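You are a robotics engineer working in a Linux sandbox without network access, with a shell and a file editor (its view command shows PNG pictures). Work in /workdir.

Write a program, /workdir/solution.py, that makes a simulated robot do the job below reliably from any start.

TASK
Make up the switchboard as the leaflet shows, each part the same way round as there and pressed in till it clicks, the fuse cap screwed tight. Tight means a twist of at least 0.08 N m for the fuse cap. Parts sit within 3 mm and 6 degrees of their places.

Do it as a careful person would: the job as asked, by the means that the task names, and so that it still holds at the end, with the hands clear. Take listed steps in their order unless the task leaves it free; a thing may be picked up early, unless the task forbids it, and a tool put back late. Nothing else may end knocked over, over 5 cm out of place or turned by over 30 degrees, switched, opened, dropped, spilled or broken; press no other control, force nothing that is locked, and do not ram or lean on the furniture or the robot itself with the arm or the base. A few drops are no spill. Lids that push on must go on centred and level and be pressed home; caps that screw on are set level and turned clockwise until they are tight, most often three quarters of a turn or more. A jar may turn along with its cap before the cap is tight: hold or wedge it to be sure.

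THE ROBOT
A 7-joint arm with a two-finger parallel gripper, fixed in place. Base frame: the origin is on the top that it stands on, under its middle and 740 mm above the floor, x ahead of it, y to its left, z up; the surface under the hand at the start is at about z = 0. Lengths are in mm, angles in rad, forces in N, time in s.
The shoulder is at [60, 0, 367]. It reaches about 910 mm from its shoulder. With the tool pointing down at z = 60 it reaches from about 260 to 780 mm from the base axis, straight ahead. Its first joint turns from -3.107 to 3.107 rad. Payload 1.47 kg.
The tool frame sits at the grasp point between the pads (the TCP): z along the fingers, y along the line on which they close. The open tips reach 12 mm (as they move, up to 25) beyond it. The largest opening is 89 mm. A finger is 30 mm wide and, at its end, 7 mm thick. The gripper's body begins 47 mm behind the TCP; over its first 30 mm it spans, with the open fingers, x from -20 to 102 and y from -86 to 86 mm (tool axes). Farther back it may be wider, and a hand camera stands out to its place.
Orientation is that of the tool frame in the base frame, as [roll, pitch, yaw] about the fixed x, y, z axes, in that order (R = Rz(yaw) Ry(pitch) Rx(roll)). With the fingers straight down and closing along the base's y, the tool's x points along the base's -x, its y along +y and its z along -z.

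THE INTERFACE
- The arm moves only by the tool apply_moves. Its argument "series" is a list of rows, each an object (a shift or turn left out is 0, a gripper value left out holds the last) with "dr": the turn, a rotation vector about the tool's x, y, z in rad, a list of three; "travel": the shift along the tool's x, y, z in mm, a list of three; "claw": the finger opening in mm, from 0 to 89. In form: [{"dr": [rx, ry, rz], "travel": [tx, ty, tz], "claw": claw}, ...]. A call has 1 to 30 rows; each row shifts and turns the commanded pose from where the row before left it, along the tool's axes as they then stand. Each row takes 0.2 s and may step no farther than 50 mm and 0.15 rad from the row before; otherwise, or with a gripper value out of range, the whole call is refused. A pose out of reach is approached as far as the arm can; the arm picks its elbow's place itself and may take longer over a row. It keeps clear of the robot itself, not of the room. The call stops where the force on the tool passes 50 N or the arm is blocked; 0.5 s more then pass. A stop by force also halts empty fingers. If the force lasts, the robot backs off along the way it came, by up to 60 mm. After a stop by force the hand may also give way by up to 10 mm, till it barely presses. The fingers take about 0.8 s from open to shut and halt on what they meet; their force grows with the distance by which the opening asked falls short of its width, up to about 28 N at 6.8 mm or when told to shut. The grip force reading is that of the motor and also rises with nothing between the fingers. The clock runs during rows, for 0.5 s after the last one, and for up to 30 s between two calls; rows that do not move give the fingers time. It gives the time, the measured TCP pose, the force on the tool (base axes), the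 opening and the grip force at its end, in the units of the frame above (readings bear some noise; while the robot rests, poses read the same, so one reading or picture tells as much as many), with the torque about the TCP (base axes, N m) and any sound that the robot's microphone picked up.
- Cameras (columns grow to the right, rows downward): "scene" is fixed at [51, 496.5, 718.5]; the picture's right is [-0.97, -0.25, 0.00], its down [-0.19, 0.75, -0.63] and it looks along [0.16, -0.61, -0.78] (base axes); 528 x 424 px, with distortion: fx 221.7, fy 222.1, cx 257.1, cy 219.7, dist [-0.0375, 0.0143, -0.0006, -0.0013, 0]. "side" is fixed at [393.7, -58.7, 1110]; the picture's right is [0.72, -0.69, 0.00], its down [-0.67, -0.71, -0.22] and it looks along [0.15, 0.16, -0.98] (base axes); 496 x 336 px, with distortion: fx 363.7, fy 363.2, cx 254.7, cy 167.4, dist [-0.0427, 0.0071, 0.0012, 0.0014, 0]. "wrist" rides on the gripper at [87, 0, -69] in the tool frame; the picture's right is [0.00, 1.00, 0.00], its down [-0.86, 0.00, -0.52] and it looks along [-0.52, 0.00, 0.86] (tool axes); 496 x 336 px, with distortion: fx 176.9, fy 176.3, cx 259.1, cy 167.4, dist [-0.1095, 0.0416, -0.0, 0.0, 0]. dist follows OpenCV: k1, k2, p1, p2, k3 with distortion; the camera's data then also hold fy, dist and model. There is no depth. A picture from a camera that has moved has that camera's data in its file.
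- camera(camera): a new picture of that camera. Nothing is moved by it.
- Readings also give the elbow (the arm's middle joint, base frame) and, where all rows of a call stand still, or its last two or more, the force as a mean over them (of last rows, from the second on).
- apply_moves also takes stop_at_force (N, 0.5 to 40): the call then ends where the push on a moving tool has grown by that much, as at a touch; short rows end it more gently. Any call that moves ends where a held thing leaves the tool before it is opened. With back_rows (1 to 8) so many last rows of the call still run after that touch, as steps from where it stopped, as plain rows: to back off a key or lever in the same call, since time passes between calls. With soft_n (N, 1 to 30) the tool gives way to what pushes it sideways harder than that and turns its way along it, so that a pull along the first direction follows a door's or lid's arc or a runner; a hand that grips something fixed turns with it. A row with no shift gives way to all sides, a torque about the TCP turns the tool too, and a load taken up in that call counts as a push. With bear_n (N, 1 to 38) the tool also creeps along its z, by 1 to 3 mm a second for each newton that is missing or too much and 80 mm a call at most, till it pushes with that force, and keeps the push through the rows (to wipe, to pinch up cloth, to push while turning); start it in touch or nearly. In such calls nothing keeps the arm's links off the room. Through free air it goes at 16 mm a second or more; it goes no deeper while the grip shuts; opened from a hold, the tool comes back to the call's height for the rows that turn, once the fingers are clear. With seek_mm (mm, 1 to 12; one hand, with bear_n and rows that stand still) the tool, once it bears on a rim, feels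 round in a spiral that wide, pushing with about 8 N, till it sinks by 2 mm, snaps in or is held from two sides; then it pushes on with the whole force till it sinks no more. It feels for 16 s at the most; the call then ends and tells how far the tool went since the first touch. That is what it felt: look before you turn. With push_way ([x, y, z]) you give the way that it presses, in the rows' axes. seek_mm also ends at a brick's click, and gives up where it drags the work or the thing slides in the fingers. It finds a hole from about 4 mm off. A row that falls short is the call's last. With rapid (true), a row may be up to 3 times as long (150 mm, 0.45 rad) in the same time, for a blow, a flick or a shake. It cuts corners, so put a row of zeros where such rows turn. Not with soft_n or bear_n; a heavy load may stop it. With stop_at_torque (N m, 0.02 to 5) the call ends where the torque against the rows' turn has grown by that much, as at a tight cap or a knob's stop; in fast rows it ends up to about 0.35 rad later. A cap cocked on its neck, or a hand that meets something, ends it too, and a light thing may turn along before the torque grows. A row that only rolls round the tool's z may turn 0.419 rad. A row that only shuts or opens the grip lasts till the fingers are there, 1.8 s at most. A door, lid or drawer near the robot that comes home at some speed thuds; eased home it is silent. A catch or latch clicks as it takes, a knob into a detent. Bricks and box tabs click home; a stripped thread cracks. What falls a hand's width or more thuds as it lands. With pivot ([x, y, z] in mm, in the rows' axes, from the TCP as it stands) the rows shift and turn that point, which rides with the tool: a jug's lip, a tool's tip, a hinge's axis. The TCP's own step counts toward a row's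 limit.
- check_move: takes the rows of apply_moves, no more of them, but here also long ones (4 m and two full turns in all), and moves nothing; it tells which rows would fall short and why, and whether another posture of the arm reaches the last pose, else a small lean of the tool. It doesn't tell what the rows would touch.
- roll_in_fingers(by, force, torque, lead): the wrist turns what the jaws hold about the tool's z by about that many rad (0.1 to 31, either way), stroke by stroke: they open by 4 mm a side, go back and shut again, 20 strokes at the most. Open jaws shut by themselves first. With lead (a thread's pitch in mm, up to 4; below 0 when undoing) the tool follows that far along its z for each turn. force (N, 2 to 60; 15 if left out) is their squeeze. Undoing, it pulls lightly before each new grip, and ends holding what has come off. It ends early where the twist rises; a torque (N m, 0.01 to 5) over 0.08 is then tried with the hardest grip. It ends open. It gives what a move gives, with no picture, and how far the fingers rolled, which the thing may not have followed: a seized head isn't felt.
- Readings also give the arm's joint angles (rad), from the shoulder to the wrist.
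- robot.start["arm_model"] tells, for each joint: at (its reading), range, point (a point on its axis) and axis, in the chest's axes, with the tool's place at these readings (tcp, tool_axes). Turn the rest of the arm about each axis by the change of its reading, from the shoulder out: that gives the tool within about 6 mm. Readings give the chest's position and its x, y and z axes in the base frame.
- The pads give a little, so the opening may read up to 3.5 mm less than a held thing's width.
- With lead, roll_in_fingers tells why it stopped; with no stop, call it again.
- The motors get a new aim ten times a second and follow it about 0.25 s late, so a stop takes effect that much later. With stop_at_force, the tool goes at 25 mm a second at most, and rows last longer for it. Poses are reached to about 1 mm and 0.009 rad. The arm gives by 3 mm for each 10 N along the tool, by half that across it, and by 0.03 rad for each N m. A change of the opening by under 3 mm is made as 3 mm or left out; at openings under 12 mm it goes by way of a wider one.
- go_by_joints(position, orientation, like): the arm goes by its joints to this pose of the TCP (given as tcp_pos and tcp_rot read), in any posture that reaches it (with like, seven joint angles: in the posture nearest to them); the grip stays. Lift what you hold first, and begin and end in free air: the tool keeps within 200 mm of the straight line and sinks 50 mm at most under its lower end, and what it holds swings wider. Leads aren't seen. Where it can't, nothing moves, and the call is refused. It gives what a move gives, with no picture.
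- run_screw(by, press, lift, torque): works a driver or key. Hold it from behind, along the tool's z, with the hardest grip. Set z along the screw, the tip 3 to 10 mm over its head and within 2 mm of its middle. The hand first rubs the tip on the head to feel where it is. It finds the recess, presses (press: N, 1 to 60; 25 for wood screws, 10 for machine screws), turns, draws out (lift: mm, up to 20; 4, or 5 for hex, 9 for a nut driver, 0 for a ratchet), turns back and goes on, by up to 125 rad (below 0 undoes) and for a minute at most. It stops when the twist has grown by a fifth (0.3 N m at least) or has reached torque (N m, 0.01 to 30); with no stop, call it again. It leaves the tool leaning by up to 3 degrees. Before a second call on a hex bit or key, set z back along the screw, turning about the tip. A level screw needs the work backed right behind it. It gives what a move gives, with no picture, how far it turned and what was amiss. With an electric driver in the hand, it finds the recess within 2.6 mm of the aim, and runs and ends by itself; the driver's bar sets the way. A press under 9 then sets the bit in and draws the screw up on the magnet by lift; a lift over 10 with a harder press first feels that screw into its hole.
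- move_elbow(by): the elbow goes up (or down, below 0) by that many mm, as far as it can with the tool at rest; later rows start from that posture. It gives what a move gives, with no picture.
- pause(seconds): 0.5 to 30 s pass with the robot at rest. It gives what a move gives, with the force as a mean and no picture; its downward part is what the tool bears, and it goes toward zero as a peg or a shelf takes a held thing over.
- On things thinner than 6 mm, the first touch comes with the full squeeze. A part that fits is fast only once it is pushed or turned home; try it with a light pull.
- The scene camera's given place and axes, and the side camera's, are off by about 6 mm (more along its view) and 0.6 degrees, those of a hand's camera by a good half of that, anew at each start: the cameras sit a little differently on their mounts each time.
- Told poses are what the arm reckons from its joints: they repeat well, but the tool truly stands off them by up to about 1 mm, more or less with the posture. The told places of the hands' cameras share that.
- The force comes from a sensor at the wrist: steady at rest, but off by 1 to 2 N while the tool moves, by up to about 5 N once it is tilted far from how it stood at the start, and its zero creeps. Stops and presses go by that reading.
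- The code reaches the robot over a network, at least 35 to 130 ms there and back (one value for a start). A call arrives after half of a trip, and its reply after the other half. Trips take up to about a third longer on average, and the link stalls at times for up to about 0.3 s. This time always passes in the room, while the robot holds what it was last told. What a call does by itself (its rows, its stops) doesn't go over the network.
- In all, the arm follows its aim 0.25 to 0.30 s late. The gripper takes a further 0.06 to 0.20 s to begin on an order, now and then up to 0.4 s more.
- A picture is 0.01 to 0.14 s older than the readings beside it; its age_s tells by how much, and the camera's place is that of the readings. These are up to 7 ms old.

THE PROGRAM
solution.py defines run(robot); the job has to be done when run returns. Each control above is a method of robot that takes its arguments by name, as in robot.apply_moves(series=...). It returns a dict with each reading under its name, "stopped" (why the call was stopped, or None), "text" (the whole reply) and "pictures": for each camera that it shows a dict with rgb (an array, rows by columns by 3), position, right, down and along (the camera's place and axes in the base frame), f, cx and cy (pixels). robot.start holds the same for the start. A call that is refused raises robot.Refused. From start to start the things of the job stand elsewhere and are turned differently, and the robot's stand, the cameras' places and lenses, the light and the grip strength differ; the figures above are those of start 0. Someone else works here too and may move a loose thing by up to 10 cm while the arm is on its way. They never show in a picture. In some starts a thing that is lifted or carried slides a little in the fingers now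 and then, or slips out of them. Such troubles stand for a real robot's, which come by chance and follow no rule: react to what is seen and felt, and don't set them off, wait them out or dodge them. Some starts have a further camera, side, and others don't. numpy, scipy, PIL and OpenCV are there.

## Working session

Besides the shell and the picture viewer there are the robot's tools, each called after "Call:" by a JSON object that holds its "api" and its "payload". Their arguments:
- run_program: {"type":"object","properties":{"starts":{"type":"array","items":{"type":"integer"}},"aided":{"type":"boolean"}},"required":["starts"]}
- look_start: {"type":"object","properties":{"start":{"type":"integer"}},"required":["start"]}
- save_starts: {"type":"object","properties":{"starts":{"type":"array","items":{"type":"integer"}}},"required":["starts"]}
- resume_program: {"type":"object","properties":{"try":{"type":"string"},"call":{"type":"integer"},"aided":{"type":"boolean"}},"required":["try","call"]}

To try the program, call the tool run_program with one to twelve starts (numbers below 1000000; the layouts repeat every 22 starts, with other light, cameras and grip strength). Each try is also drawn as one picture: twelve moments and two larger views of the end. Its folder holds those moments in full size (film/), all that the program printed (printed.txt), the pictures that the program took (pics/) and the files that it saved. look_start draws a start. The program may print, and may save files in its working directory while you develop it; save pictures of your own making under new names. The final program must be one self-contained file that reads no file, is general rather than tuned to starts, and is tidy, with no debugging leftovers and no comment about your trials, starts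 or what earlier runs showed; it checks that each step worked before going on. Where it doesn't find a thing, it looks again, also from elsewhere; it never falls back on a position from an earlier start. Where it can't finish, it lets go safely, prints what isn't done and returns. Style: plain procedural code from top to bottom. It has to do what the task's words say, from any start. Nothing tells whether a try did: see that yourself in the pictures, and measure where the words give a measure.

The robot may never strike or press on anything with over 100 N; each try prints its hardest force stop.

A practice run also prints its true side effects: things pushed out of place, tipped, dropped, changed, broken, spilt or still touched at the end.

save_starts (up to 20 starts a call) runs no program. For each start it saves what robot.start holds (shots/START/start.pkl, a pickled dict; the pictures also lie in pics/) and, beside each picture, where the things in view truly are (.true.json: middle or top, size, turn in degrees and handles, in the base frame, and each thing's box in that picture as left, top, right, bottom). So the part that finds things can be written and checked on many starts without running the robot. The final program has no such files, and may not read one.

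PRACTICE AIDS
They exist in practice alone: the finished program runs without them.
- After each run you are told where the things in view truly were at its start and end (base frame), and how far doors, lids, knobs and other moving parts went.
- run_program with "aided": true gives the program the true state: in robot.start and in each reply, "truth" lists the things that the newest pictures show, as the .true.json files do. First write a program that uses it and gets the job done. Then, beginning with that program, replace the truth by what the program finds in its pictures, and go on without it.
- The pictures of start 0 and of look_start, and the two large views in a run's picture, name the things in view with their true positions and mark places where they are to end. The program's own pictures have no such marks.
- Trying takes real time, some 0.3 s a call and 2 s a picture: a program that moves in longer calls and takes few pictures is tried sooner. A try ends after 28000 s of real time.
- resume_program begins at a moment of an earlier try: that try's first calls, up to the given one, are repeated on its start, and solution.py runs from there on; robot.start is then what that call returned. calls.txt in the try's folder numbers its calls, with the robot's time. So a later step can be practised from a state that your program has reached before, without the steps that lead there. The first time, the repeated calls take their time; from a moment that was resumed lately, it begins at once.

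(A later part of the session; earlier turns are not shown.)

```bash
cd /workdir; ls; ls dev; wc -l dev/p*.py; cat dev/p0_head.py dev/p1_models.py dev/p2_camera.py
```

```text
base.py
dev
exp.py
meas.py
pics
runs
shots
solution.py
start0
tl.py
up.py
v
build.py
cal.pkl
col.pkl
extra.py
faces.py
fing.py
g1.py
gather.py
hooks.py
i1.py
lib.py
m1.py
p0_head.py
p1_models.py
p2_camera.py
p3_colour.py
p4_find.py
p5_room.py
p6_grips.py
p7_move.py
p8_look.py
p9_job.py
resume.txt
s1.py
s2.py
s3.py
s4.py
s5.py
s6.py
s7.py
s8.py
s9.py
t1.py
t2.py
t3.py
t4.py
t5.py
v1.py
v2.py
v3.py
w1.py
world0.pkl
world1.pkl
world10.pkl
world11.pkl
world12.pkl
world13.pkl
world18.pkl
world20.pkl
world21.pkl
world3.pkl
world5.pkl
world6.pkl
world8.pkl
world9.pkl
   63 dev/p0_head.py
  210 dev/p1_models.py
  134 dev/p2_camera.py
  140 dev/p3_colour.py
  294 dev/p4_find.py
  118 dev/p5_room.py
  171 dev/p6_grips.py
  130 dev/p7_move.py
  181 dev/p8_look.py
  246 dev/p9_job.py
 1687 total
"""Makes up the switchboard with the wrist camera, the force sensor and the microphone.

The parts are found by fitting solid models to the pictures, gripped where the hand has room,
stood upright where need be, and pressed into their places in the leaflet's order.
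Lengths are in mm, angles in rad and forces in N. A pose is a pair (position, rotation matrix).
"""
import itertools

import cv2
import numpy as np
from scipy import ndimage, optimize
from scipy.spatial.transform import Rotation

UP = np.array([0., 0., 1.])
RANDOM = np.random.default_rng(1)


# ---------------------------------------------------------------- poses

def turn(vector):
    return cv2.Rodrigues(np.asarray(vector, float))[0]


def turn_of(matrix):
    return Rotation.from_matrix(matrix).as_rotvec()


def placed(x=0., y=0., z=0., yaw=0.):
    return np.array([x, y, z], float), turn(UP * yaw)


def down(yaw):
    """The tool pointing down, its camera on the side of the given direction."""
    return turn(UP * yaw) @ np.diag([1., -1., -1.])


def chain(outer, inner):
    return outer[0] + outer[1] @ inner[0], outer[1] @ inner[1]


def inverse(pose):
    return -pose[1].T @ pose[0], pose[1].T


def carry(pose, points):
    return np.asarray(points, float) @ pose[1].T + pose[0]


def shifted(pose, shift):
    return pose[0] + shift, pose[1]


def yaw_of(pose):
    return np.arctan2(pose[1][1, 0], pose[1][0, 0])


def tilt_of(pose):
    return np.arccos(np.clip(pose[1][2, 2], -1, 1))


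def apart(a, b):
    return np.linalg.norm(a[0] - b[0]), np.linalg.norm(turn_of(a[1] @ b[1].T))


# ---------------------------------------------------------------- what the things look like

# For each stuff: its shades on faces that look up, and on upright faces, in a neutral light.
DARK = [(10, 8, 6), (23, 19, 15), (38, 35, 31)]
COLOURS = {
    'white': ([(140, 136, 124), (214, 211, 198), (290, 285, 265)], [(45, 40, 32), (86, 79, 67), (160, 152, 135)]),
    'black': ([(25, 25, 24), (95, 95, 92)], DARK),
    'slate': ([(38, 38, 38), (61, 61, 62), (150, 150, 155)], DARK),
    'grey': ([(75, 75, 75), (150, 150, 150)], [(28, 26, 24), (75, 72, 68)]),
    'steel': ([(70, 70, 70), (132, 130, 124), (270, 265, 245)], [(30, 24, 20), (52, 42, 36), (130, 122, 108)]),
    'mark': ([(25, 22, 18), (130, 122, 110)], [(10, 8, 6), (70, 65, 58)]),
    'red': ([(130, 35, 32), (181, 50, 46), (230, 65, 60), (250, 190, 180)], [(45, 14, 12), (140, 40, 35)]),
    'orange': ([(190, 95, 35), (250, 135, 50), (260, 215, 170)], [(90, 42, 16), (200, 100, 38)]),
    'yellow': ([(165, 138, 45), (235, 198, 62), (255, 235, 150)], [(60, 48, 16), (175, 145, 46)]),
    'brass': ([(70, 60, 35), (124, 106, 58), (240, 205, 120), (255, 255, 230)], [(35, 28, 15), (90, 72, 40)]),
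    'blue': ([(60, 80, 150), (36, 40, 66), (80, 78, 88)], [(14, 15, 25), (30, 38, 85)]),
    'green': ([(60, 115, 62), (35, 52, 26), (95, 100, 62)], [(12, 18, 8), (32, 62, 26)]),
    'gold': ([(130, 104, 58), (166, 137, 80), (250, 220, 140)], [(45, 33, 15), (100, 78, 40)]),
    'cream': ([(110, 104, 90), (200, 193, 173), (255, 250, 230)], [(55, 50, 40), (170, 163, 143)]),
    'port': ([(60, 72, 135), (140, 155, 200)], [(25, 30, 60), (80, 90, 140)]),
    'glass': ([(85, 68, 52), (150, 135, 115)], [(85, 68, 52), (150, 135, 115)]),
    'mat': ([(48, 34, 26), (80, 58, 45), (120, 90, 74)], [(26, 18, 13), (48, 34, 26)]),
    'wood': ([(55, 43, 31), (104, 83, 61), (185, 142, 100)], [(32, 24, 17), (55, 43, 31)]),
}
STUFF = {name: 3 * k for k, name in enumerate(COLOURS)}
SHADES = [(name, np.array(shades)) for name, (top, side) in COLOURS.items() for shades in (top, side + top, side)]


def slant_of(rise):
    """Which shades suit a face whose normal rises so: 0 looks up, 1 slants, 2 is upright."""
    return np.int32(rise < .85) + (rise < .2)


def block(colour, x, y, low, high, at=(0, 0)):
    """An upright prism, given by its half sizes."""
    return colour, np.array([(x, y), (-x, y), (-x, -y), (x, -y)], float) + at, low, high


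def disc(colour, radius, low, high, at=(0, 0)):
    angles = np.linspace(0, 2 * np.pi, 20 if radius > 5 else 8, endpoint=False)
    return colour, radius * np.c_[np.cos(angles), np.sin(angles)] + at, low, high


def module(colour, half, *marks):
    return [block(colour, half, 22.5, 22, 31), block('black', half - 1.8, 20.3, 0, 22), *marks]


def switch(colour):
    rocker = [block(colour, 8.8, 5.87, 31, 34.6 + .8 * step, (0, 11.74 * step)) for step in (-1, 0, 1)]
    return module('white', 11.5, *rocker, block('mark', 4.5, 2, 35.4, 35.6, (0, 12)))


def bar(colour):
    return [block(colour, 30, 6, 0, 11), block('brass', 27, 4, 11, 17),
            *[disc('steel', 2.6, 17, 18, (x, 0)) for x in (-21, -10.5, 0, 10.5, 21)]]


def frame(colour, x, y, height, far, near, window):
    """A flat frame with a middle rib and two rows of windows, each row given by its crossbars."""
    rails = [block(colour, x, 34 - window, 0, height)]
    for side, bars in ((1, far), (-1, near)):
        rails.append(block(colour, x, (y - 34 - window) / 2, 0, height, (0, side * (y + 34 + window) / 2)))
        rails += [block(colour, (b - a) / 2, window, 0, height, ((a + b) / 2, side * 34)) for a, b in bars]
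    return rails


def crossbars(*places):
    return [(-113, -92.5), (92.5, 113), *[(x - 1.5, x + 1.5) for x in places]]


SHAPES = {
    'neutral bar': bar('blue'),
    'earth bar': bar('green'),
    'lamp': module('white', 11.5, block('orange', 6.8, 11.8, 31, 34)),
    'fuse holder': module('grey', 11.5, disc('brass', 5.8, 31, 36), disc('mark', 3.5, 36, 36.1)),
    'light switch': switch('white'),
    'bell push': switch('yellow'),
    'power switch': switch('red'),
    'fan regulator': module('white', 23.25, disc('steel', 3, 31, 40), *[
        disc('mark', 2 - k / 5, 31, 31.2, 19.2 * np.array([np.cos(k * np.pi / 4), np.sin(k * np.pi / 4)]))
        for k in range(5)]),
    'socket': module('white', 23.25, disc('mark', 4, 31, 31.2, (0, 11)),
                     *[disc('mark', 3, 31, 31.2, (x, -8.3)) for x in (-9.5, 9.5)]),
    'charger': module('slate', 23.25, *[piece for y in (-8, 8) for piece in (
        block('steel', 7.5, 3.7, 31, 31.5, (0, y)), block('port', 6, 2.2, 31.5, 31.7, (0, y)))]),
    'knob': [disc('steel', 14.8, 0, 14.4), disc('steel', 13.5, 14.4, 15), disc('mark', 3.2, -.1, 0)],
    'fuse cap': [disc('black', 9.4, 0, 18), disc('mark', 5.6, -.1, 0)],
    'fuse': [disc('glass', 3, .1, 31.9), disc('steel', 3.2, 0, 7), disc('steel', 3.2, 25, 32)],
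    'grid': frame('grey', 113, 75, 13, crossbars(-70.5, -47, -23.5, 0, 23.5, 47), crossbars(-47, -23.5, 23.5, 47), 20.8),
    'face plate': frame('gold', 115, 77, 8, *[[(-115, -94.5), (94.5, 115)]] * 2, 23.25),
    'box': [block('cream', 110, 72, 12, 15), *[block('cream', 113, 1.5, 12, 57, (0, y)) for y in (-73.5, 73.5)],
            *[block('cream', 1.5, 72, 12, 57, (x, 0)) for x in (-111.5, 111.5)],
            block('blue', 32, 8, 15, 15.2, (-50, 0)), block('green', 32, 8, 15, 15.2, (50, 0))],
    'mat': [block('mat', 390, 160, 0, 12, (0, 45)), block('wood', 9.5, 9.5, 12, 26, (0, 150)),
            *[block('wood', 2.5, 50, 12, 24, (x, 127)) for x in (-358, -152, 152, 358)],
            *[block('wood', 5, 7, 12, 26, (x, 127)) for x in (-330, -180, 180, 330)],
            *[block('wood', 68, 5.5, 12, 24, (0, y)) for y in (-81.5, 81.5)],
            *[block('wood', 5.5, 45, 12, 24, (x, 0)) for x in (-119.5, 119.5)]],
    'leaflet': [block('white', 212, 4, 0, 315)],
    'stand': [block('black', 139, 173, 70, 102, (3, 37)), disc('black', 132, 0, 70),
              disc('white', 55, 102, 300, (60, 0)), disc('black', 40, 102, 900, (-85, 160))],
    'finger': [block('black', 15, 3.5, -20, 0, (0, 3.5)), block('black', 15, 5.5, -40, -20, (0, 5.5)),
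               block('black', 15, 9.5, -52, -40, (0, 9.5)), block('black', 15, 18, -72, -52, (0, 18))],
    'palm': [block('grey', 22, 50, -77, -47), block('grey', 38, 58, -170, -77), block('grey', 42, 42, -295, -170),
             block('black', 12, 30, -127, -73, (-48, 0)), block('black', 27, 6, -140, -85, (63, 0)),
             block('black', 17, 16, -105, -60, (99, 0))],
    'link': [block('white', 48, 48, -48, 48)],
    'table': [block('wood', 1500, 1500, -50, 0)],
    'walls': [block('white', 900, 50, 0, 1500, (0, 455)), block('white', 50, 900, 0, 1500, (675, 0))],
    'box margin': [*[block('cream', 122, 4.5, 12, 57, (0, y)) for y in (-79.5, 79.5)],
                   *[block('cream', 4.5, 75, 12, 57, (x, 0)) for x in (-117.5, 117.5)]],
}
ROUND = ('knob', 'fuse cap', 'fuse')
FRAMES = ('grid', 'face plate')
MODELS = {}


def corners_of(piece):
    _, outline, low, high = piece
    return np.vstack([np.c_[outline, np.full(len(outline), z)] for z in (low, high)])


def outward(outline):
    along = np.roll(outline, -1, 0) - outline
    return np.c_[along[:, 1], -along[:, 0]] / np.linalg.norm(along, axis=1)[:, None]


def planes_of(piece):
    """The normals of a prism's faces, and how far out along them the faces lie."""
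    if id(piece) not in MODELS:
        _, outline, low, high = piece
        sides = outward(outline)
        MODELS[id(piece)] = (np.vstack([np.c_[sides, np.zeros(len(sides))], -UP, UP]),
                             np.r_[(outline * sides).sum(1), -low, high], piece)
    return MODELS[id(piece)][:2]


def depth_in(piece, points):
    """How deep points lie in a prism; below 0 outside."""
    normals, offsets = planes_of(piece)
    return (offsets[:, None] - normals @ points.T).min(0)


def spread(length, gap):
    count = max(1, int(np.ceil(length / gap)))
    return (np.arange(count) + .5) / count


def surface(name, gap):
    """Points about gap apart on a shape's open surface: rows of position, normal, area, colour."""
    if (name, gap) not in MODELS:
        rows = []
        for piece in SHAPES[name]:
            colour, outline, low, high = piece
            code, least, size = STUFF[colour], outline.min(0), np.ptp(outline, axis=0)
            flat = np.array([[*(least + size * (u, v)), low] for u in spread(size[0], gap) for v in spread(size[1], gap)])
            area = size.prod() / len(flat)
            for x, y, _ in flat[depth_in(piece, flat) >= 0]:
                rows += [(x, y, high, 0, 0, 1, area, code), (x, y, low, 0, 0, -1, area, code)]
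            if high - low > 1:
                for a, b, normal in zip(outline, np.roll(outline, -1, 0), outward(outline)):
                    length = np.linalg.norm(b - a)
                    spots = list(itertools.product(spread(length, gap), spread(high - low, gap)))
                    rows += [(*(a + (b - a) * u), low + (high - low) * v, *normal, 0, length * (high - low) / len(spots), code)
                             for u, v in spots]
        rows = np.array(rows)
        covered = np.any([depth_in(piece, rows[:, :3] + .05 * rows[:, 3:6]) > 0 for piece in SHAPES[name]], axis=0)
        MODELS[name, gap] = rows[~covered].astype(np.float32)
    return MODELS[name, gap]


def rim(x, y, z, gap, at=(0, 0), sign=1):
    """Points along the outline of a level rectangle: rows of position and the way out of the solid."""
    _, outline, _, _ = block('', x, y, z, z, at)
    return np.array([(*(a + (b - a) * u), z, *(sign * normal), 0)
                     for a, b, normal in zip(outline, np.roll(outline, -1, 0), outward(outline))
                     for u in .1 + .8 * spread(np.linalg.norm(b - a), gap)])


def edges_of(name):
    """The top edges by which the box or a frame is measured."""
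    if name == 'box':
        return rim(113, 75, 57, 8)
    x, y, z, window = (113, 75, 13, (92.5, 20.8)) if name == 'grid' else (115, 77, 8, (94.5, 23.25))
    return np.vstack([rim(x, y, z, 8), *[rim(*window, z, 10, (0, row), -1) for row in (-34, 34)]])


def corners_in(name):
    return np.vstack([corners_of(piece) for piece in SHAPES[name]])


def same_turns(name):
    """The turns about its upright that make no difference to a part."""
    if name in ROUND:
        return np.arange(24) * np.pi / 12
    return (0, np.pi) if name in ('lamp', 'fuse holder', 'charger', 'neutral bar', 'earth bar') else (0,)


def centre_of(name):
    return UP * max(high for _, _, _, high in SHAPES[name][:2]) / 2


def fingertip(opening):
    """How far the tips reach beyond the TCP."""
    return np.sqrt(55 ** 2 - (opening - 17) ** 2 / 4) - 29.8


def fingers(tool, opening):
    return [('finger', chain(tool, placed(0, side * opening / 2, fingertip(opening), np.pi * (side < 0)))) for side in (1, -1)]

# ---------------------------------------------------------------- pictures

SIZE = (544, 368)
CAMERA = {'error': np.zeros(6)}


def view_from(picture, tool, opening):
    """A wrist picture without its lens distortion, and a mask of what the hand leaves free."""
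    if 'map' not in CAMERA:
        lens = np.array([[picture['f'], 0, picture['cx']], [0, picture['fy'], picture['cy']], [0, 0, 1]])
        ideal = np.array([[picture['f'], 0, SIZE[0] / 2], [0, picture['f'], SIZE[1] / 2], [0, 0, 1]])
        CAMERA['map'] = cv2.initUndistortRectifyMap(lens, np.array(picture['dist'], float), None, ideal, SIZE, cv2.CV_32FC1)
        CAMERA['f'] = picture['f']
    u, v = CAMERA['map']
    rgb = np.asarray(picture['rgb'], np.float32)
    axes = Rotation.from_matrix(np.array([picture['right'], picture['down'], picture['along']]).T).as_matrix()
    view = {'rgb': cv2.remap(rgb, u, v, cv2.INTER_CUBIC, borderMode=cv2.BORDER_REPLICATE),
            'told': (np.array(picture['position'], float), axes), 'hand': fingers(tool, opening),
            'inside': (u > 1) & (v > 1) & (u < rgb.shape[1] - 2) & (v < 280)}
    view['free'] = view['inside'] & ~ndimage.binary_dilation(trace(eye_of(view), view['hand'])[1], iterations=6)
    return view


def eye_of(view, error=None):
    """The camera's pose, corrected for how it sits on its mount."""
    error = CAMERA['error'] if error is None else error
    return chain(view['told'], (error[:3], turn(error[3:] / 100)))


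def project(eye, points):
    local = (points - eye[0]) @ eye[1]
    return local[..., :2] * (CAMERA['f'] / np.maximum(local[..., 2:], 5)) + np.array(SIZE) / 2


def pixels(image, spots):
    """The nearest pixels; the picture's border stands for all that lies outside."""
    return image[np.clip(spots[..., 1] + .5, 0, SIZE[1] - 1).astype(int), np.clip(spots[..., 0] + .5, 0, SIZE[0] - 1).astype(int)]


def trace(eye, things, window=(0, 0, *SIZE), fine=1):
    """Draws (name, pose) pairs into a window of the picture.

    Gives each pixel's inverse depth and face number (0 for none), and each face's stuff and thing.
    """
    x, y = (((np.arange(window[k] * fine, window[k + 2] * fine, dtype=np.float32) + .5) / fine - .5 - SIZE[k] / 2) / CAMERA['f']
            for k in (0, 1))
    near, faces, stuffs, owners = np.zeros((len(y), len(x)), np.float32), np.zeros((len(y), len(x)), np.int32), [STUFF['wood']], [-1]
    for owner, (name, pose) in enumerate(things):
        own = chain(inverse(pose), eye)
        for piece in SHAPES[name]:
            normals, offsets = planes_of(piece)
            gaps = offsets - normals @ own[0]
            corners = (corners_of(piece) - own[0]) @ own[1]
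            spots = corners[:, :2] / np.maximum(corners[:, 2:], .01)
            cols, rows = (slice(*np.searchsorted(axis, (spots[:, k].min(), spots[:, k].max()))) for k, axis in enumerate((x, y)))
            front = gaps < 0
            if not front.any() or not near[rows, cols].size or corners[:, 2].max() < 0:
                continue
            a, b, c = (normals @ own[1] / (gaps[:, None] + 1e-9)).T.astype(np.float32)[..., None, None]
            meets = a * x[cols] + (b * y[rows, None] + c)
            first = meets[front].min(0)
            hit = (first > meets[~front].max(0)) & (first > near[rows, cols])
            near[rows, cols][hit] = first[hit]
            faces[rows, cols][hit] = len(stuffs) + meets[front][:, hit].argmin(0)
            stuffs += list(STUFF[piece[0]] + slant_of(normals[front] @ pose[1][2]))
            owners += [owner] * front.sum()
    return near, faces, np.array(stuffs), np.array(owners)


def find_edges(view, eye, edges, reach, sign):
    """Looks across each model edge for the strongest step; sign 1 wants the solid brighter, 0 takes any step."""
    spots = project(eye, edges[:, :3])
    along = project(eye, edges[:, :3] + edges[:, 6:9]) - spots
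    along /= np.linalg.norm(along, axis=1)[:, None] + 1e-9
    across = np.c_[along[:, 1], -along[:, 0]]
    across *= np.sign((across * (project(eye, edges[:, :3] + edges[:, 3:6]) - spots)).sum(1))[:, None]
    steps = np.arange(-reach - 1.25, reach + 1.26, .25)
    line = spots[:, None] + across[:, None] * steps[:, None]
    profile = sum(cv2.remap(view['rgb'], (line + k * along[:, None]).astype(np.float32), None, cv2.INTER_CUBIC) for k in (-1, 0, 1)) / 3
    change = profile[:, :-6] - profile[:, 6:]
    strength = sign * change.sum(2) / 1.7 if sign else np.linalg.norm(change, axis=2)
    steps, rows = steps[3:-3], np.arange(len(edges))
    peaks = (strength[:, 1:-1] >= strength[:, :-2]) & (strength[:, 1:-1] >= strength[:, 2:])
    best = (peaks * strength[:, 1:-1] * np.exp(-.7 * (steps[1:-1] / reach) ** 2)).argmax(1) + 1
    before, peak, after = (strength[rows, best + k] for k in (-1, 0, 1))
    offset = steps[best] + .125 * np.clip((after - before) / (2 * peak - before - after + 1e-9), -2, 2)
    return spots + across * offset[:, None], across, (peak > 7) & peaks[rows, best - 1] & pixels(view['free'], spots)


def fit_edges(views, things, reaches, play, calibrate=False):
    """Moves things, given as (edges, pose, sign), till their edges lie on those in the views.

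    play tells how far each thing may shift and turn (in 0.01 rad) along and about its own axes.
    Returns the poses and the share of edge points that were found in their places.
    """
    edges = [np.c_[rows, np.cross(UP, rows[:, 3:6])] for rows, _, _ in things]
    spring = 1 / np.r_[np.tile(play, len(things)), [5, 5, 5, 1, 1, 1] if calibrate else []]
    state = np.zeros(len(spring))

    def unpack(state):
        poses = [chain(pose, (s[:3], turn(s[3:] / 100))) for (_, pose, _), s in zip(things, state.reshape(-1, 6))]
        return poses, [eye_of(view, CAMERA['error'] + (state[-6:] if calibrate else 0)) for view in views]

    def misses(state, found):
        poses, eyes = unpack(state)
        return np.concatenate([((project(eyes[v], carry(poses[t], points)) - spots) * across).sum(1)
                               for v, t, points, spots, across in found])

    for reach in reaches:
        poses, eyes = unpack(state)
        found, sought = [], 0
        for (v, view), (t, pose) in itertools.product(enumerate(views), enumerate(poses)):
            rows = np.c_[carry(pose, edges[t][:, :3]), edges[t][:, 3:6] @ pose[1].T, edges[t][:, 6:] @ pose[1].T]
            sight = eyes[v][0] - rows[:, :3]
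            clear = (sight @ pose[1][:, 2] > .55 * np.linalg.norm(sight, axis=1)) & pixels(view['free'], project(eyes[v], rows[:, :3]))
            clear &= ((sight * rows[:, 3:6]).sum(1) < 0) | (things[t][2] <= 0)
            if clear.any():
                spots, across, good = find_edges(view, eyes[v], rows[clear], reach, things[t][2])
                found.append((v, t, edges[t][clear][good, :3], spots[good], across[good]))
                sought += clear.sum()
        if sum(len(points) for _, _, points, _, _ in found) < 8:
            return poses, 0.
        for _ in range(3):
            miss = misses(state, found)
            slopes = np.array([(misses(state + .01 * unit, found) - miss) / .01 for unit in np.eye(len(state))])
            weighted = slopes / (1 + (4 * miss / reach) ** 2)
            state -= np.linalg.solve(weighted @ slopes.T + np.diag(spring ** 2), weighted @ miss + spring ** 2 * state)
    share = (abs(misses(state, found)) < .7).sum() / sought
    poses, _ = unpack(state)
    if calibrate:
        CAMERA['error'] = CAMERA['error'] + state[-6:]
    return poses, share
```

```bash
cd /workdir; cat dev/p3_colour.py dev/p4_find.py
```

```text
# ---------------------------------------------------------------- matching by colour

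BINS = 48


def learn_colours(gain):
    """Tabulates how well each pixel colour suits each stuff, for a camera with these gains."""
    axis = (np.arange(BINS, dtype=np.float32) + .5) * 16 / BINS
    cube = np.array(np.meshgrid(axis, axis, axis, indexing='ij')).reshape(3, -1)
    slack, table = (.2 + .016 * cube.mean(0)) ** 2, []
    for name, shades in SHADES:
        grey, squares = shades.mean(1)[:, None], []
        for vividness in (.87, 1, 1.13) if name in ('mat', 'wood') else (.55, .7, .85, 1, 1.12, 1.24):
            line = np.sqrt(np.clip((grey + vividness * (shades - grey)) * gain, 0, 255)).astype(np.float32)
            for a, b in zip(line, line[1:]):
                off, way = cube - a[:, None], b - a
                share = np.clip(way @ off / (way @ way + 1e-6), 0, 1)
                squares.append(((off - way[:, None] * share) ** 2).sum(0))
        length = np.linalg.norm(np.diff(np.sqrt(shades), axis=0), axis=1).sum()
        table.append(-2.5 * np.log1p(np.min(squares, axis=0) / slack / 3) - .5 * np.log(length + 1))
    CAMERA['suits'], CAMERA['gain'] = np.array(table, np.float32), gain


def colour_codes(view):
    level = (np.sqrt(np.clip(view['rgb'], 0, 255)) * BINS / 16).astype(np.int32)
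    return (level[..., 0] * BINS + level[..., 1]) * BINS + level[..., 2]


def explain(view, known):
    """Notes for each pixel how well the known things or the bare table explain it, and how far it sees."""
    suits, code = CAMERA['suits'], colour_codes(view)
    near, faces, stuffs, owners = trace(eye_of(view), known + view['hand'])
    names = np.array([name for name, _ in known + view['hand']] + ['table'])[owners]
    usual = np.maximum(suits[[STUFF['mat'], STUFF['wood']]].max(0), suits[[STUFF['mat'] + 2, STUFF['wood'] + 2]].max(0) - 1)[code]
    for stuff in set(stuffs) - {STUFF[name] + k for name in ('mat', 'wood') for k in range(3)}:
        there = cv2.dilate(np.uint8(stuffs == stuff)[faces], np.ones((5, 5))) > 0
        usual[there] = np.maximum(usual[there], suits[stuff, code[there]])
    blind = cv2.dilate(np.uint8(np.isin(names, ('leaflet', 'stand')))[faces], np.ones((7, 7))) > 0
    usual[blind] = suits.max(0)[code[blind]]
    view.update(code=code, usual=usual, range=view['inside'] * (5 + 1 / np.maximum(cv2.dilate(near, np.ones((3, 3))), 1e-4)))


def lookup(view, points):
    """The pixels at which points show, as flat indices, and whether they are in sight."""
    eye = eye_of(view)
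    local = (points - eye[0].astype(np.float32)) @ eye[1].astype(np.float32)
    scale = np.float32(CAMERA['f']) / np.maximum(local[..., 2], 5)
    u, v = (np.clip(local[..., k] * scale + (SIZE[k] / 2 + .5), 0, SIZE[k] - 1).astype(np.int32) for k in (0, 1))
    index = v * SIZE[0] + u
    return index, (local[..., 2] > 5) & (local[..., 2] < view['range'].take(index))


def likeness(model, positions, rotations, views):
    """For many poses of a model: by how much it explains the views better than what is known, in mm2."""
    rotations = rotations.transpose(0, 2, 1).astype(np.float32)
    points, normals = model[:, :3] @ rotations + positions[:, None].astype(np.float32), model[:, 3:6] @ rotations
    rows = (model[:, 7].astype(np.int32) + slant_of(normals[..., 2])) * BINS ** 3
    total = 0
    for view in views:
        sight = eye_of(view)[0].astype(np.float32) - points
        facing = np.einsum('ijk,ijk->ij', sight, normals).clip(0) / np.sqrt(np.einsum('ijk,ijk->ij', sight, sight))
        index, seen = lookup(view, points)
        gain = CAMERA['suits'].take(rows + view['code'].take(index)) - view['usual'].take(index)
        total = total + (gain.clip(-2.5, 2.5) * facing * seen) @ model[:, 6]
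    return total / len(views)


def climb(score, state, spread_by, rounds, count=100):
    """Cross-entropy search for the state with the highest score."""
    state, spread_by = np.array(state, float), np.array(spread_by, float)
    for _ in range(rounds):
        tries = state + RANDOM.normal(size=(count, len(state))) * spread_by
        tries[0] = state
        best = tries[np.argsort(-score(tries))[:count // 8]]
        state, spread_by = best.mean(0), .7 * best.std(0) + .3 * spread_by
    return score(state[None])[0], state


# ---------------------------------------------------------------- matching by drawing

def blur(image, width):
    return cv2.GaussianBlur(image, (0, 0), width).reshape(image.shape)


def compare(view, name, pose):
    """Draws a part, each face in the shade that suits the view best.

    Returns the fine detail of the picture there, what the drawing leaves of it, and how the drawing changes with the pose.
    """
    eye, fine = eye_of(view), 3
    spots = project(eye, carry(pose, corners_in(name)))
    left, top, right, bottom = window = np.r_[spots.min(0) - 5, spots.max(0) + 6].clip(0, SIZE * 2).astype(int)
    if min(right - left, bottom - top) < 8:
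        return np.zeros(0), np.zeros(0), np.zeros((6, 0))
    near, faces, stuffs, _ = trace(eye, [(name, pose)], window, fine)
    picture, (v, u) = view['rgb'][top:bottom, left:right], np.mgrid[top:bottom, left:right]
    cells = np.arange(u.size).reshape(u.shape).repeat(fine, 0).repeat(fine, 1)
    cover = np.bincount((cells * len(stuffs) + faces).ravel(), minlength=u.size * len(stuffs))
    cover = blur(np.float32(cover / fine ** 2).reshape(*u.shape, -1), .62)
    depth = 1 / np.maximum(cv2.dilate(near, np.ones((13, 13)))[1::fine, 1::fine], 1e-4)
    bare = np.float32(cover[..., :1] > .97)
    behind = blur(picture * bare, 1.2) / (blur(bare, 1.2) + 1e-9)
    used = (bare[..., 0] == 0) & (depth < view['range'][top:bottom, left:right].clip(0, 2000))
    shares, rest = cover[used][:, 1:], (picture - cover[..., :1] * behind)[used]
    nominal = np.array([np.mean(shades[:3], 0) for _, shades in SHADES])[stuffs[1:]] * CAMERA['gain']
    shades = np.linalg.solve(shares.T @ shares + .2 * np.eye(len(nominal)), shares.T @ rest + .2 * nominal)
    drawing = np.float32(cover[..., :1] * behind + cover[..., 1:] @ shades)
    x, y = (u - SIZE[0] / 2) / CAMERA['f'], (v - SIZE[1] / 2) / CAMERA['f']
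    arm = np.dstack([x, y, 1 + 0 * x]) * depth[..., None] @ eye[1].T + eye[0] - carry(pose, centre_of(name))
    arm *= used[..., None]
    slope_v, slope_u = (np.gradient(drawing, axis=k) - cover[..., :1] * np.gradient(behind, axis=k) for k in (0, 1))
    pull = np.stack([slope_u, slope_v, -slope_u * x[..., None] - slope_v * y[..., None]], -1) @ eye[1].T
    pull *= (-CAMERA['f'] / depth)[..., None, None]
    slopes = np.concatenate([pull, np.cross(arm[:, :, None], pull) / 20], -1).reshape(*u.shape, 18)
    stack, mask = np.float32(np.dstack([picture, picture - drawing, slopes])), np.float32(used[..., None])
    detail = (stack - blur(stack * mask, 2.5) / (blur(mask, 2.5) + 1e-9))[used]
    return detail[:, :3].ravel(), detail[:, 3:6].ravel(), detail[:, 6:].reshape(-1, 6).T


def align(views, name, pose, play, axes=np.eye(3), rounds=7):
    """Moves a part till its drawing matches the views. Returns the pose and the share of detail that it explains.

    play tells how far it may shift and turn (in 0.05 rad) along and about the axes.
    """
    frame_of = np.kron(np.eye(2), axes)
    springs, moved, centre = frame_of @ np.diag(1 / np.square(play)) @ frame_of.T, np.zeros(6), centre_of(name)
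    for _ in range(rounds):
        detail, miss, slopes = (np.concatenate(parts, -1) for parts in zip(*[compare(view, name, pose) for view in views]))
        if len(miss) < 90:
            return pose, 0.
        scale = 4 + 2 * np.median(abs(miss))
        weighted = slopes / (scale ** 2 + miss ** 2 / 4) / 10
        step = np.linalg.solve(weighted @ slopes.T + springs, weighted @ miss - springs @ moved)
        step *= min(1.2, 1.5 / abs(step).max())
        rotation = turn(step[3:] / 20) @ pose[1]
        pose, moved = (carry(pose, centre) + step[:3] - rotation @ centre, rotation), moved + step
        if abs(step).max() < .04:
            break
    return pose, 1 - (abs(miss) ** 1.5).sum() / (abs(detail) ** 1.5).sum()

# ---------------------------------------------------------------- finding the kit and its parts

WORLD = {'things': [], 'fitted': [], 'open': []}
FLOOR = (-640, -400, 640, 330)
RESTS = [turn(v) for v in ((0, 0, 0), (0, np.pi / 2, 0), (0, -np.pi / 2, 0), (np.pi / 2, 0, 0), (-np.pi / 2, 0, 0), (0, np.pi, 0))]
SIZES = {name: 1.3 * cv2.contourArea(np.float32(pieces[0][1])) for name, pieces in SHAPES.items()}
HOMES = {'grid': placed(-255, 127, 19), 'face plate': placed(255, 127, 24)}


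def spins(angles):
    return Rotation.from_rotvec(np.outer(angles, UP)).as_matrix()


def find_kit(view):
    """The kit's likeliest pose in a wide view, with how well it matches."""
    view.update(code=colour_codes(view), range=view['free'] * 1500.)
    view['usual'] = CAMERA['suits'].max(0)[view['code']] - 1.2
    patches = [('cream', 0, 0, 57, 100, 60), ('grey', -255, 127, 32, 100, 8), ('gold', 255, 127, 32, 100, 8),
               *[(stuff, x, y, 32, 100, 4) for stuff, x in (('grey', -255), ('gold', 255)) for y in (62, 192)],
               ('mat', 0, 150, 12, 110, 35), ('mat', -270, -50, 12, 100, 50), ('mat', 270, -50, 12, 100, 50),
               ('wood', 0, -170, 0, 300, 35)]
    model = np.array([(x + a * (2 * u - 1), y + b * (2 * v - 1), z, 0, 0, 1, 1, STUFF[stuff])
                      for stuff, x, y, z, a, b in patches for u in spread(7, 1) for v in spread(b, 20)], np.float32)

    def score(states):
        return likeness(model, states * (1, 1, 0), spins(states[:, 2]), [view])

    spots = np.mgrid[-300:900:22, -800:800:22, 57:58].reshape(3, -1).T.astype(np.float32)
    index, seen = lookup(view, spots)
    pale = cv2.blur(np.float32(CAMERA['suits'][STUFF['cream'], view['code']] > view['usual']), (11, 11))
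    spots = spots[seen & (pale.take(index) > .6) & (np.hypot(spots[:, 0], spots[:, 1]) < 850)]
    states = np.array([(x, y, yaw) for x, y, _ in spots for yaw in np.arange(0, 2 * np.pi, .11)]).reshape(-1, 3)
    if not len(states):
        return 0, None
    scores = np.concatenate([score(batch) for batch in np.array_split(states, 1 + len(states) // 2000)])
    match, state = max((climb(score, states[k], (12, 12, .06), 6) for k in np.argsort(-scores)[:8]), key=lambda found: found[0])
    return match, placed(*state[:2], 0, state[2])


def sharpen_kit(kit, views):
    """Moves the kit's pose till the box, the grid and the plate cover their pixels."""
    rows = [surface('box', 10)] + [surface(name, 7) + np.r_[home[0], np.zeros(5)] for name, home in HOMES.items()]
    model = np.vstack([part[part[:, 5] > -.5] for part in rows]).astype(np.float32)
    for view in views:
        explain(view, [])
    _, state = climb(lambda states: likeness(model, states * (1, 1, 0), spins(states[:, 2]), views),
                     (*kit[0][:2], yaw_of(kit)), (18, 18, .05), 8, 64)
    return placed(*state[:2], 0, state[2])


def set_kit(kit):
    WORLD['kit'] = WORLD['board'] = kit
    WORLD['fixed'] = [('box', kit), ('mat', kit), ('stand', placed()),
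                      ('leaflet', chain(kit, (np.array([0., 215, 0]), turn((-np.pi / 6, 0, 0)))))]


def known(but=None):
    """All things whose places are known, as (name, pose)."""
    fitted = [(name, chain(WORLD['board'], place)) for name, place in WORLD['fitted']]
    return WORLD['fixed'] + fitted + [(thing['name'], thing['pose']) for thing in WORLD['things'] if thing is not but]


def height_map(things):
    """The top of what stands at each mm of the kit's frame."""
    heights, slabs = np.zeros((FLOOR[3] - FLOOR[1], FLOOR[2] - FLOOR[0]), np.float32), []
    for name, pose in things:
        if name not in ('leaflet', 'stand'):
            slabs += [carry(chain(inverse(WORLD['kit']), pose), corners_of(piece)) for piece in SHAPES[name]]
    for corners in sorted(slabs, key=lambda corners: corners[:, 2].max()):
        cv2.fillConvexPoly(heights, cv2.convexHull(np.int32(np.round(corners[:, :2] - FLOOR[:2]))), float(corners[:, 2].max()))
    return heights


def ground_under(heights, points):
    spots = (points[..., :2] - WORLD['kit'][0][:2]) @ WORLD['kit'][1][:2, :2] - FLOOR[:2] + .5
    return heights[spots[..., 1].astype(int).clip(0, heights.shape[0] - 1), spots[..., 0].astype(int).clip(0, heights.shape[1] - 1)]


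def resting(name, heights, spots, rotations):
    """The positions at which a part, so turned and with its centre over these spots, touches the ground."""
    hull = np.vstack([surface(name, 7)[:, :3], *[corners_of(piece) for piece in SHAPES[name][:2]]])
    positions = np.c_[spots, np.zeros(len(spots))] - rotations @ centre_of(name)
    points = hull @ rotations.transpose(0, 2, 1) + positions[:, None]
    return positions + np.outer((ground_under(heights, points) - points[..., 2]).max(1), UP)


def best_views(views, point, count):
    """The views that show a point best, and not all from one side."""
    ring = point + np.array([(0, 0, 10), (18, 0, 0), (-18, 0, 0), (0, 18, 0), (0, -18, 0)], np.float32)
    worth = [lookup(view, ring)[1].mean() ** 2 * (eye_of(view)[0] - point)[2] / np.linalg.norm(eye_of(view)[0] - point) ** 2.5
             for view in views]
    return [views[k] for k in np.argsort(worth)[::-1][:count] if worth[k] > .25 * max(worth)]


def strange_spots(views, heights, margin):
    """Places where something unexplained stands in all the views that show them, largest first."""
    x, y = np.mgrid[-490 - margin:490 + margin:2.5, -240 - margin:212 + margin:2.5]
    points = carry(WORLD['kit'], np.stack([x, y, 0 * x], -1))
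    points[..., 2] = ground_under(heights, points) + 7
    points, strange, weight = points.astype(np.float32), 0, 1e-3
    made = np.maximum(*[CAMERA['suits'][k:STUFF['glass']:3].max(0) for k in (0, 2)])
    for view in views:
        index, seen = lookup(view, points)
        sight = eye_of(view)[0] - points
        worth = seen * (250 * sight[..., 2] / (sight ** 2).sum(-1)) ** 3
        strange, weight = strange + worth * (made[view['code']] > view['usual'] + .3).take(index), weight + worth
    solid = (ndimage.uniform_filter(strange / weight, 3) > .65) & (weight > .15)
    inner = ndimage.gaussian_filter(ndimage.distance_transform_edt(solid), 1.5)
    spots = []
    while inner.max() > .9 and len(spots) < 40:
        peak = np.unravel_index(inner.argmax(), inner.shape)
        apart_by = np.hypot(x - x[peak], y - y[peak])
        mass = inner ** 2 * (apart_by < 20)
        spots.append(np.tensordot(mass, points, 2) / mass.sum())
        inner[apart_by < 16 + 3 * inner[peak]] = 0
    return spots


def settle(name, views, heights, spot, rotation, play=(4, 4, .2, .2, .2), rounds=6, gap=5):
    """Improves a guess at how a part lies. Returns its likeness and pose."""
    def poses(states):
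        rotations = Rotation.from_rotvec(states[:, 2:]).as_matrix() @ rotation
        return resting(name, heights, states[:, :2], rotations), rotations

    def score(states):
        positions, rotations = poses(states)
        return likeness(surface(name, gap), positions, rotations, views) - 15 * (positions + rotations @ centre_of(name))[:, 2]

    _, state = climb(score, (*spot[:2], 0, 0, 0), play, rounds, 80)
    positions, rotations = poses(state[None])
    return likeness_at(name, (positions[0], rotations[0]), views), (positions[0], rotations[0])


def guesses(names, views, heights, spot):
    """The likeliest ways in which parts of these names could lie at a spot, as (likeness, pose, name)."""
    around = spins(np.arange(16) * np.pi / 8 + RANDOM.random())
    slope = np.cross(ground_under(heights, spot + 36 * around[:, :, 0]).clip(0, 14) @ around[:, :, 0], UP)
    lies = [(np.eye(3), rest) for rest in RESTS]
    if np.linalg.norm(slope) > 14:
        lies += [(turn(slope / np.linalg.norm(slope) * angle), RESTS[0]) for angle in (.4, .8, -.4, -.8)]
    rough, shifts = [], np.tile([(0, 0, 0), (6, 0, 0), (-6, 0, 0), (0, 6, 0), (0, -6, 0)], (16, 1))
    for name, (k, (tip, rest)) in itertools.product(names, enumerate(lies)):
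        if name not in ROUND or k not in (2, 3, 4, 5):
            rotations = np.repeat(tip @ around @ rest, 5, 0)
            along = rotations[:, :, 0] * np.tile((0, 9, -9, 18, -18), 16)[:, None]
            spots = (spot + (along if name.endswith('bar') else shifts))[:, :2]
            scores = likeness(surface(name, 7), resting(name, heights, spots, rotations), rotations, views)
            rough.append((scores.max() + (200 if k == 0 else 0), name, spots[scores.argmax()], rotations[scores.argmax()]))
    rough.sort(key=lambda guess: -guess[0])
    rough = [guess for guess in rough if guess[1] not in ROUND][:6] + [guess for guess in rough if guess[1] in ROUND][:3]
    found = [(*settle(name, views, heights, start, rotation), name) for _, name, start, rotation in rough]
    return sorted(found, key=lambda guess: -guess[0])


def look_alikes(name):
    """The shifts and turns after which a part looks nearly the same."""
    if name.endswith('bar'):
        return [placed(x) for x in (0, -10.5, 10.5)]
    if name in ROUND:
        return [placed(), (2 * centre_of(name), RESTS[5])]
    count = 4 if name in ('fan regulator', 'socket', 'charger') else 2 if name.endswith(('switch', 'push')) else 1
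    return [placed(yaw=2 * np.pi * k / count) for k in range(count)]


def marks_shown(name, pose, views):
    """How much darker a part's marks and holes show than the face round them, from 0 to 1; .2 if no view faces them."""
    ratios, cross = [], np.array([(1, 0), (0, 1), (-1, 0), (0, -1)])
    for (_, outline, low, high), view in itertools.product([piece for piece in SHAPES[name] if piece[0] == 'mark'], views):
        half = np.ptp(outline, axis=0) / 2
        points = carry(pose, np.c_[outline.mean(0) + np.vstack([cross * half * .4, cross * (half + 2.2)]), np.full(8, high)])
        sight = eye_of(view)[0] - points[0]
        if np.sign(low) * sight @ pose[1][:, 2] > .4 * np.linalg.norm(sight) and lookup(view, points)[1].all():
            shades = cv2.remap(view['rgb'], np.float32(project(eye_of(view), points))[None], None, cv2.INTER_LINEAR)[0].mean(1) + 5
            ratios.append(shades[:4].mean() / np.median(shades[4:]))
    return 1 - np.mean(ratios) if ratios else .2


def grounded(name, pose, heights, eye):
    """A pose, slid along the line of sight till the part touches the ground."""
    sight = pose[0] - eye[0]
    for _ in range(4):
        rest = resting(name, heights, carry(pose, centre_of(name))[None, :2], pose[1][None])[0]
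        pose = shifted(pose, sight / sight[2] * np.clip(.6 * (rest - pose[0])[2], -3, 3))
    return pose


def levelled(name, rotation):
    """The nearest turn in which a part lies on one of its flats, and how far off that is."""
    sides = [np.r_[-rotation[2, :2], 0] + 1e-9] if name in ROUND else [*np.eye(3)[:2], *-np.eye(3)[:2]]
    taper = .09 if size_of(name)[1] == 45 else 0
    normals = np.array([-UP, UP, *[side / np.linalg.norm(side) - taper * UP for side in sides]]) @ rotation.T
    lowest = normals[normals[:, 2].argmin()]
    angle, axis = np.arctan2(np.hypot(*lowest[:2]), -lowest[2]), np.cross(UP, lowest)
    return turn(axis * angle / (np.linalg.norm(axis) + 1e-9)) @ rotation, angle


def polish(name, views, heights, rough):
    """The exact pose of a part that lies about so, its marks the right way round, and how well it matches."""
    if name in ROUND and rough[1][2, 2] < 0:
        rough = chain(rough, look_alikes(name)[1])
    fits, even = [], np.ptp(ground_under(heights, carry(rough, corners_in(name) * (1.2, 1.2, 1)))) < 1
    for pose in [chain(rough, change) for change in look_alikes(name)[:1 if name == 'fuse' else 4]]:
        level, off = levelled(name, pose[1])
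        if off < .3:
            flat = resting(name, heights, carry(pose, centre_of(name))[None, :2], level[None])[0], level
            fits.append(align(views, name, flat, (3, 3, .2, .01, .01, 3), rounds=9))
        if off > .1:
            fit, share = align(views, name, pose, (3, 3, 1, 2, 2, 3), rounds=12)
            if len(views) == 1:
                fit, share = align(views, name, grounded(name, fit, heights, eye_of(views[0])), (3, 3, .2, 1, 1, 1))
            fits.append((fit, share - (.1 if even else .03)))
    return max(fits, key=lambda fit: fit[1] + .4 * marks_shown(name, fit[0], views))


def likeness_at(name, pose, views):
    return likeness(surface(name, 2), pose[0][None], pose[1][None], views)[0]


def identify(views, heights, spot, expected=None):
    """What could lie at a spot: for each likely name, how well it matches and its pose."""
    settled = [thing['name'] for thing in named('fuse') if thing is not expected]
    names = sorted(set(WORLD['open']) - {*FRAMES, *settled})
    found = guesses(names, views, heights, spot) if views and names else []
    fits = [(expected['name'], *polish(expected['name'], views, heights, expected['pose']))] if expected and found else []
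    for match, rough, name in found:
        if match > max(.1 * SIZES[name], .7 * found[0][0]) and not any(
                share > .72 and SIZES[other] == SIZES[name] for other, _, share in fits):
            fits.append((name, *polish(name, views, heights, rough)))
    if not fits:
        return {}
    first, pose, _ = max(fits, key=lambda fit: fit[2] + .5 * likeness_at(*fit[:2], views) / max(found[0][0], 1))
    for name in names:
        if name != first and SIZES[name] == SIZES[first] and likeness_at(name, pose, views) > .65 * likeness_at(first, pose, views):
            fits.append((name, *polish(name, views, heights, pose)))
    matches, options = [likeness_at(name, pose, views) for name, pose, _ in fits], {}
    for (name, pose, share), match in zip(fits, matches):
        quality = share + .3 * min(match / SIZES[name], 1.5) + .5 * match / max(*matches, found[0][0], 1)
        if share > .4 and quality > options.get(name, (1.15,))[0]:
            options[name] = quality, pose
    if not options and expected and fits[0][2] > .6 and matches[0] > 0:
        options[fits[0][0]] = 1.15, fits[0][1]
    return options


def named(name):
    return [thing for thing in WORLD['things'] if thing['name'] == name]


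def assign():
    """Gives each thing the name that suits it, so that no name is used more often than it is wanted."""
    things, names = WORLD['things'], WORLD['open']
    table = np.array([[thing['options'].get(name, (0,))[0] for name in names] for thing in things]).reshape(len(things), len(names))
    WORLD['things'] = []
    for row, column in zip(*optimize.linear_sum_assignment(table, maximize=True)):
        if table[row, column] > 0:
            thing = things[row]
            if thing.get('name') != names[column]:
                thing.update(name=names[column], pose=thing['options'][names[column]][1])
            WORLD['things'].append(thing)


def add_thing(options):
    """Enters a thing, unless a better match already stands in its place."""
    name = max(options, key=lambda name: options[name][0])
    new = {'name': name, 'pose': options[name][1], 'options': options}
    for thing in WORLD['things']:
        if thing['name'] not in FRAMES and np.linalg.norm(middle_of(thing) - middle_of(new)) < 17:
            if max(quality for quality, _ in thing['options'].values()) < options[name][0]:
                thing.update(new)
            return
    WORLD['things'].append(new)


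def middle_of(thing):
    return carry(thing['pose'], centre_of(thing['name']))


def discover(views, margin=0):
    """Enters the parts that the views show and that are not yet known. Returns the spots that stay unexplained."""
    for view in views:
        explain(view, known())
    heights, left = height_map(known()), []
    for spot in strange_spots(views, heights, margin):
        inside = [depth_in(piece, carry(inverse(thing['pose']), [spot]))[0] > -8
                  for thing in WORLD['things'] if thing['name'] not in FRAMES for piece in SHAPES[thing['name']]]
        if not any(inside):
            options = identify(best_views(views, spot, 3), heights, spot)
            if options:
                add_thing(options)
            else:
                left.append(spot)
    assign()
    return left
```

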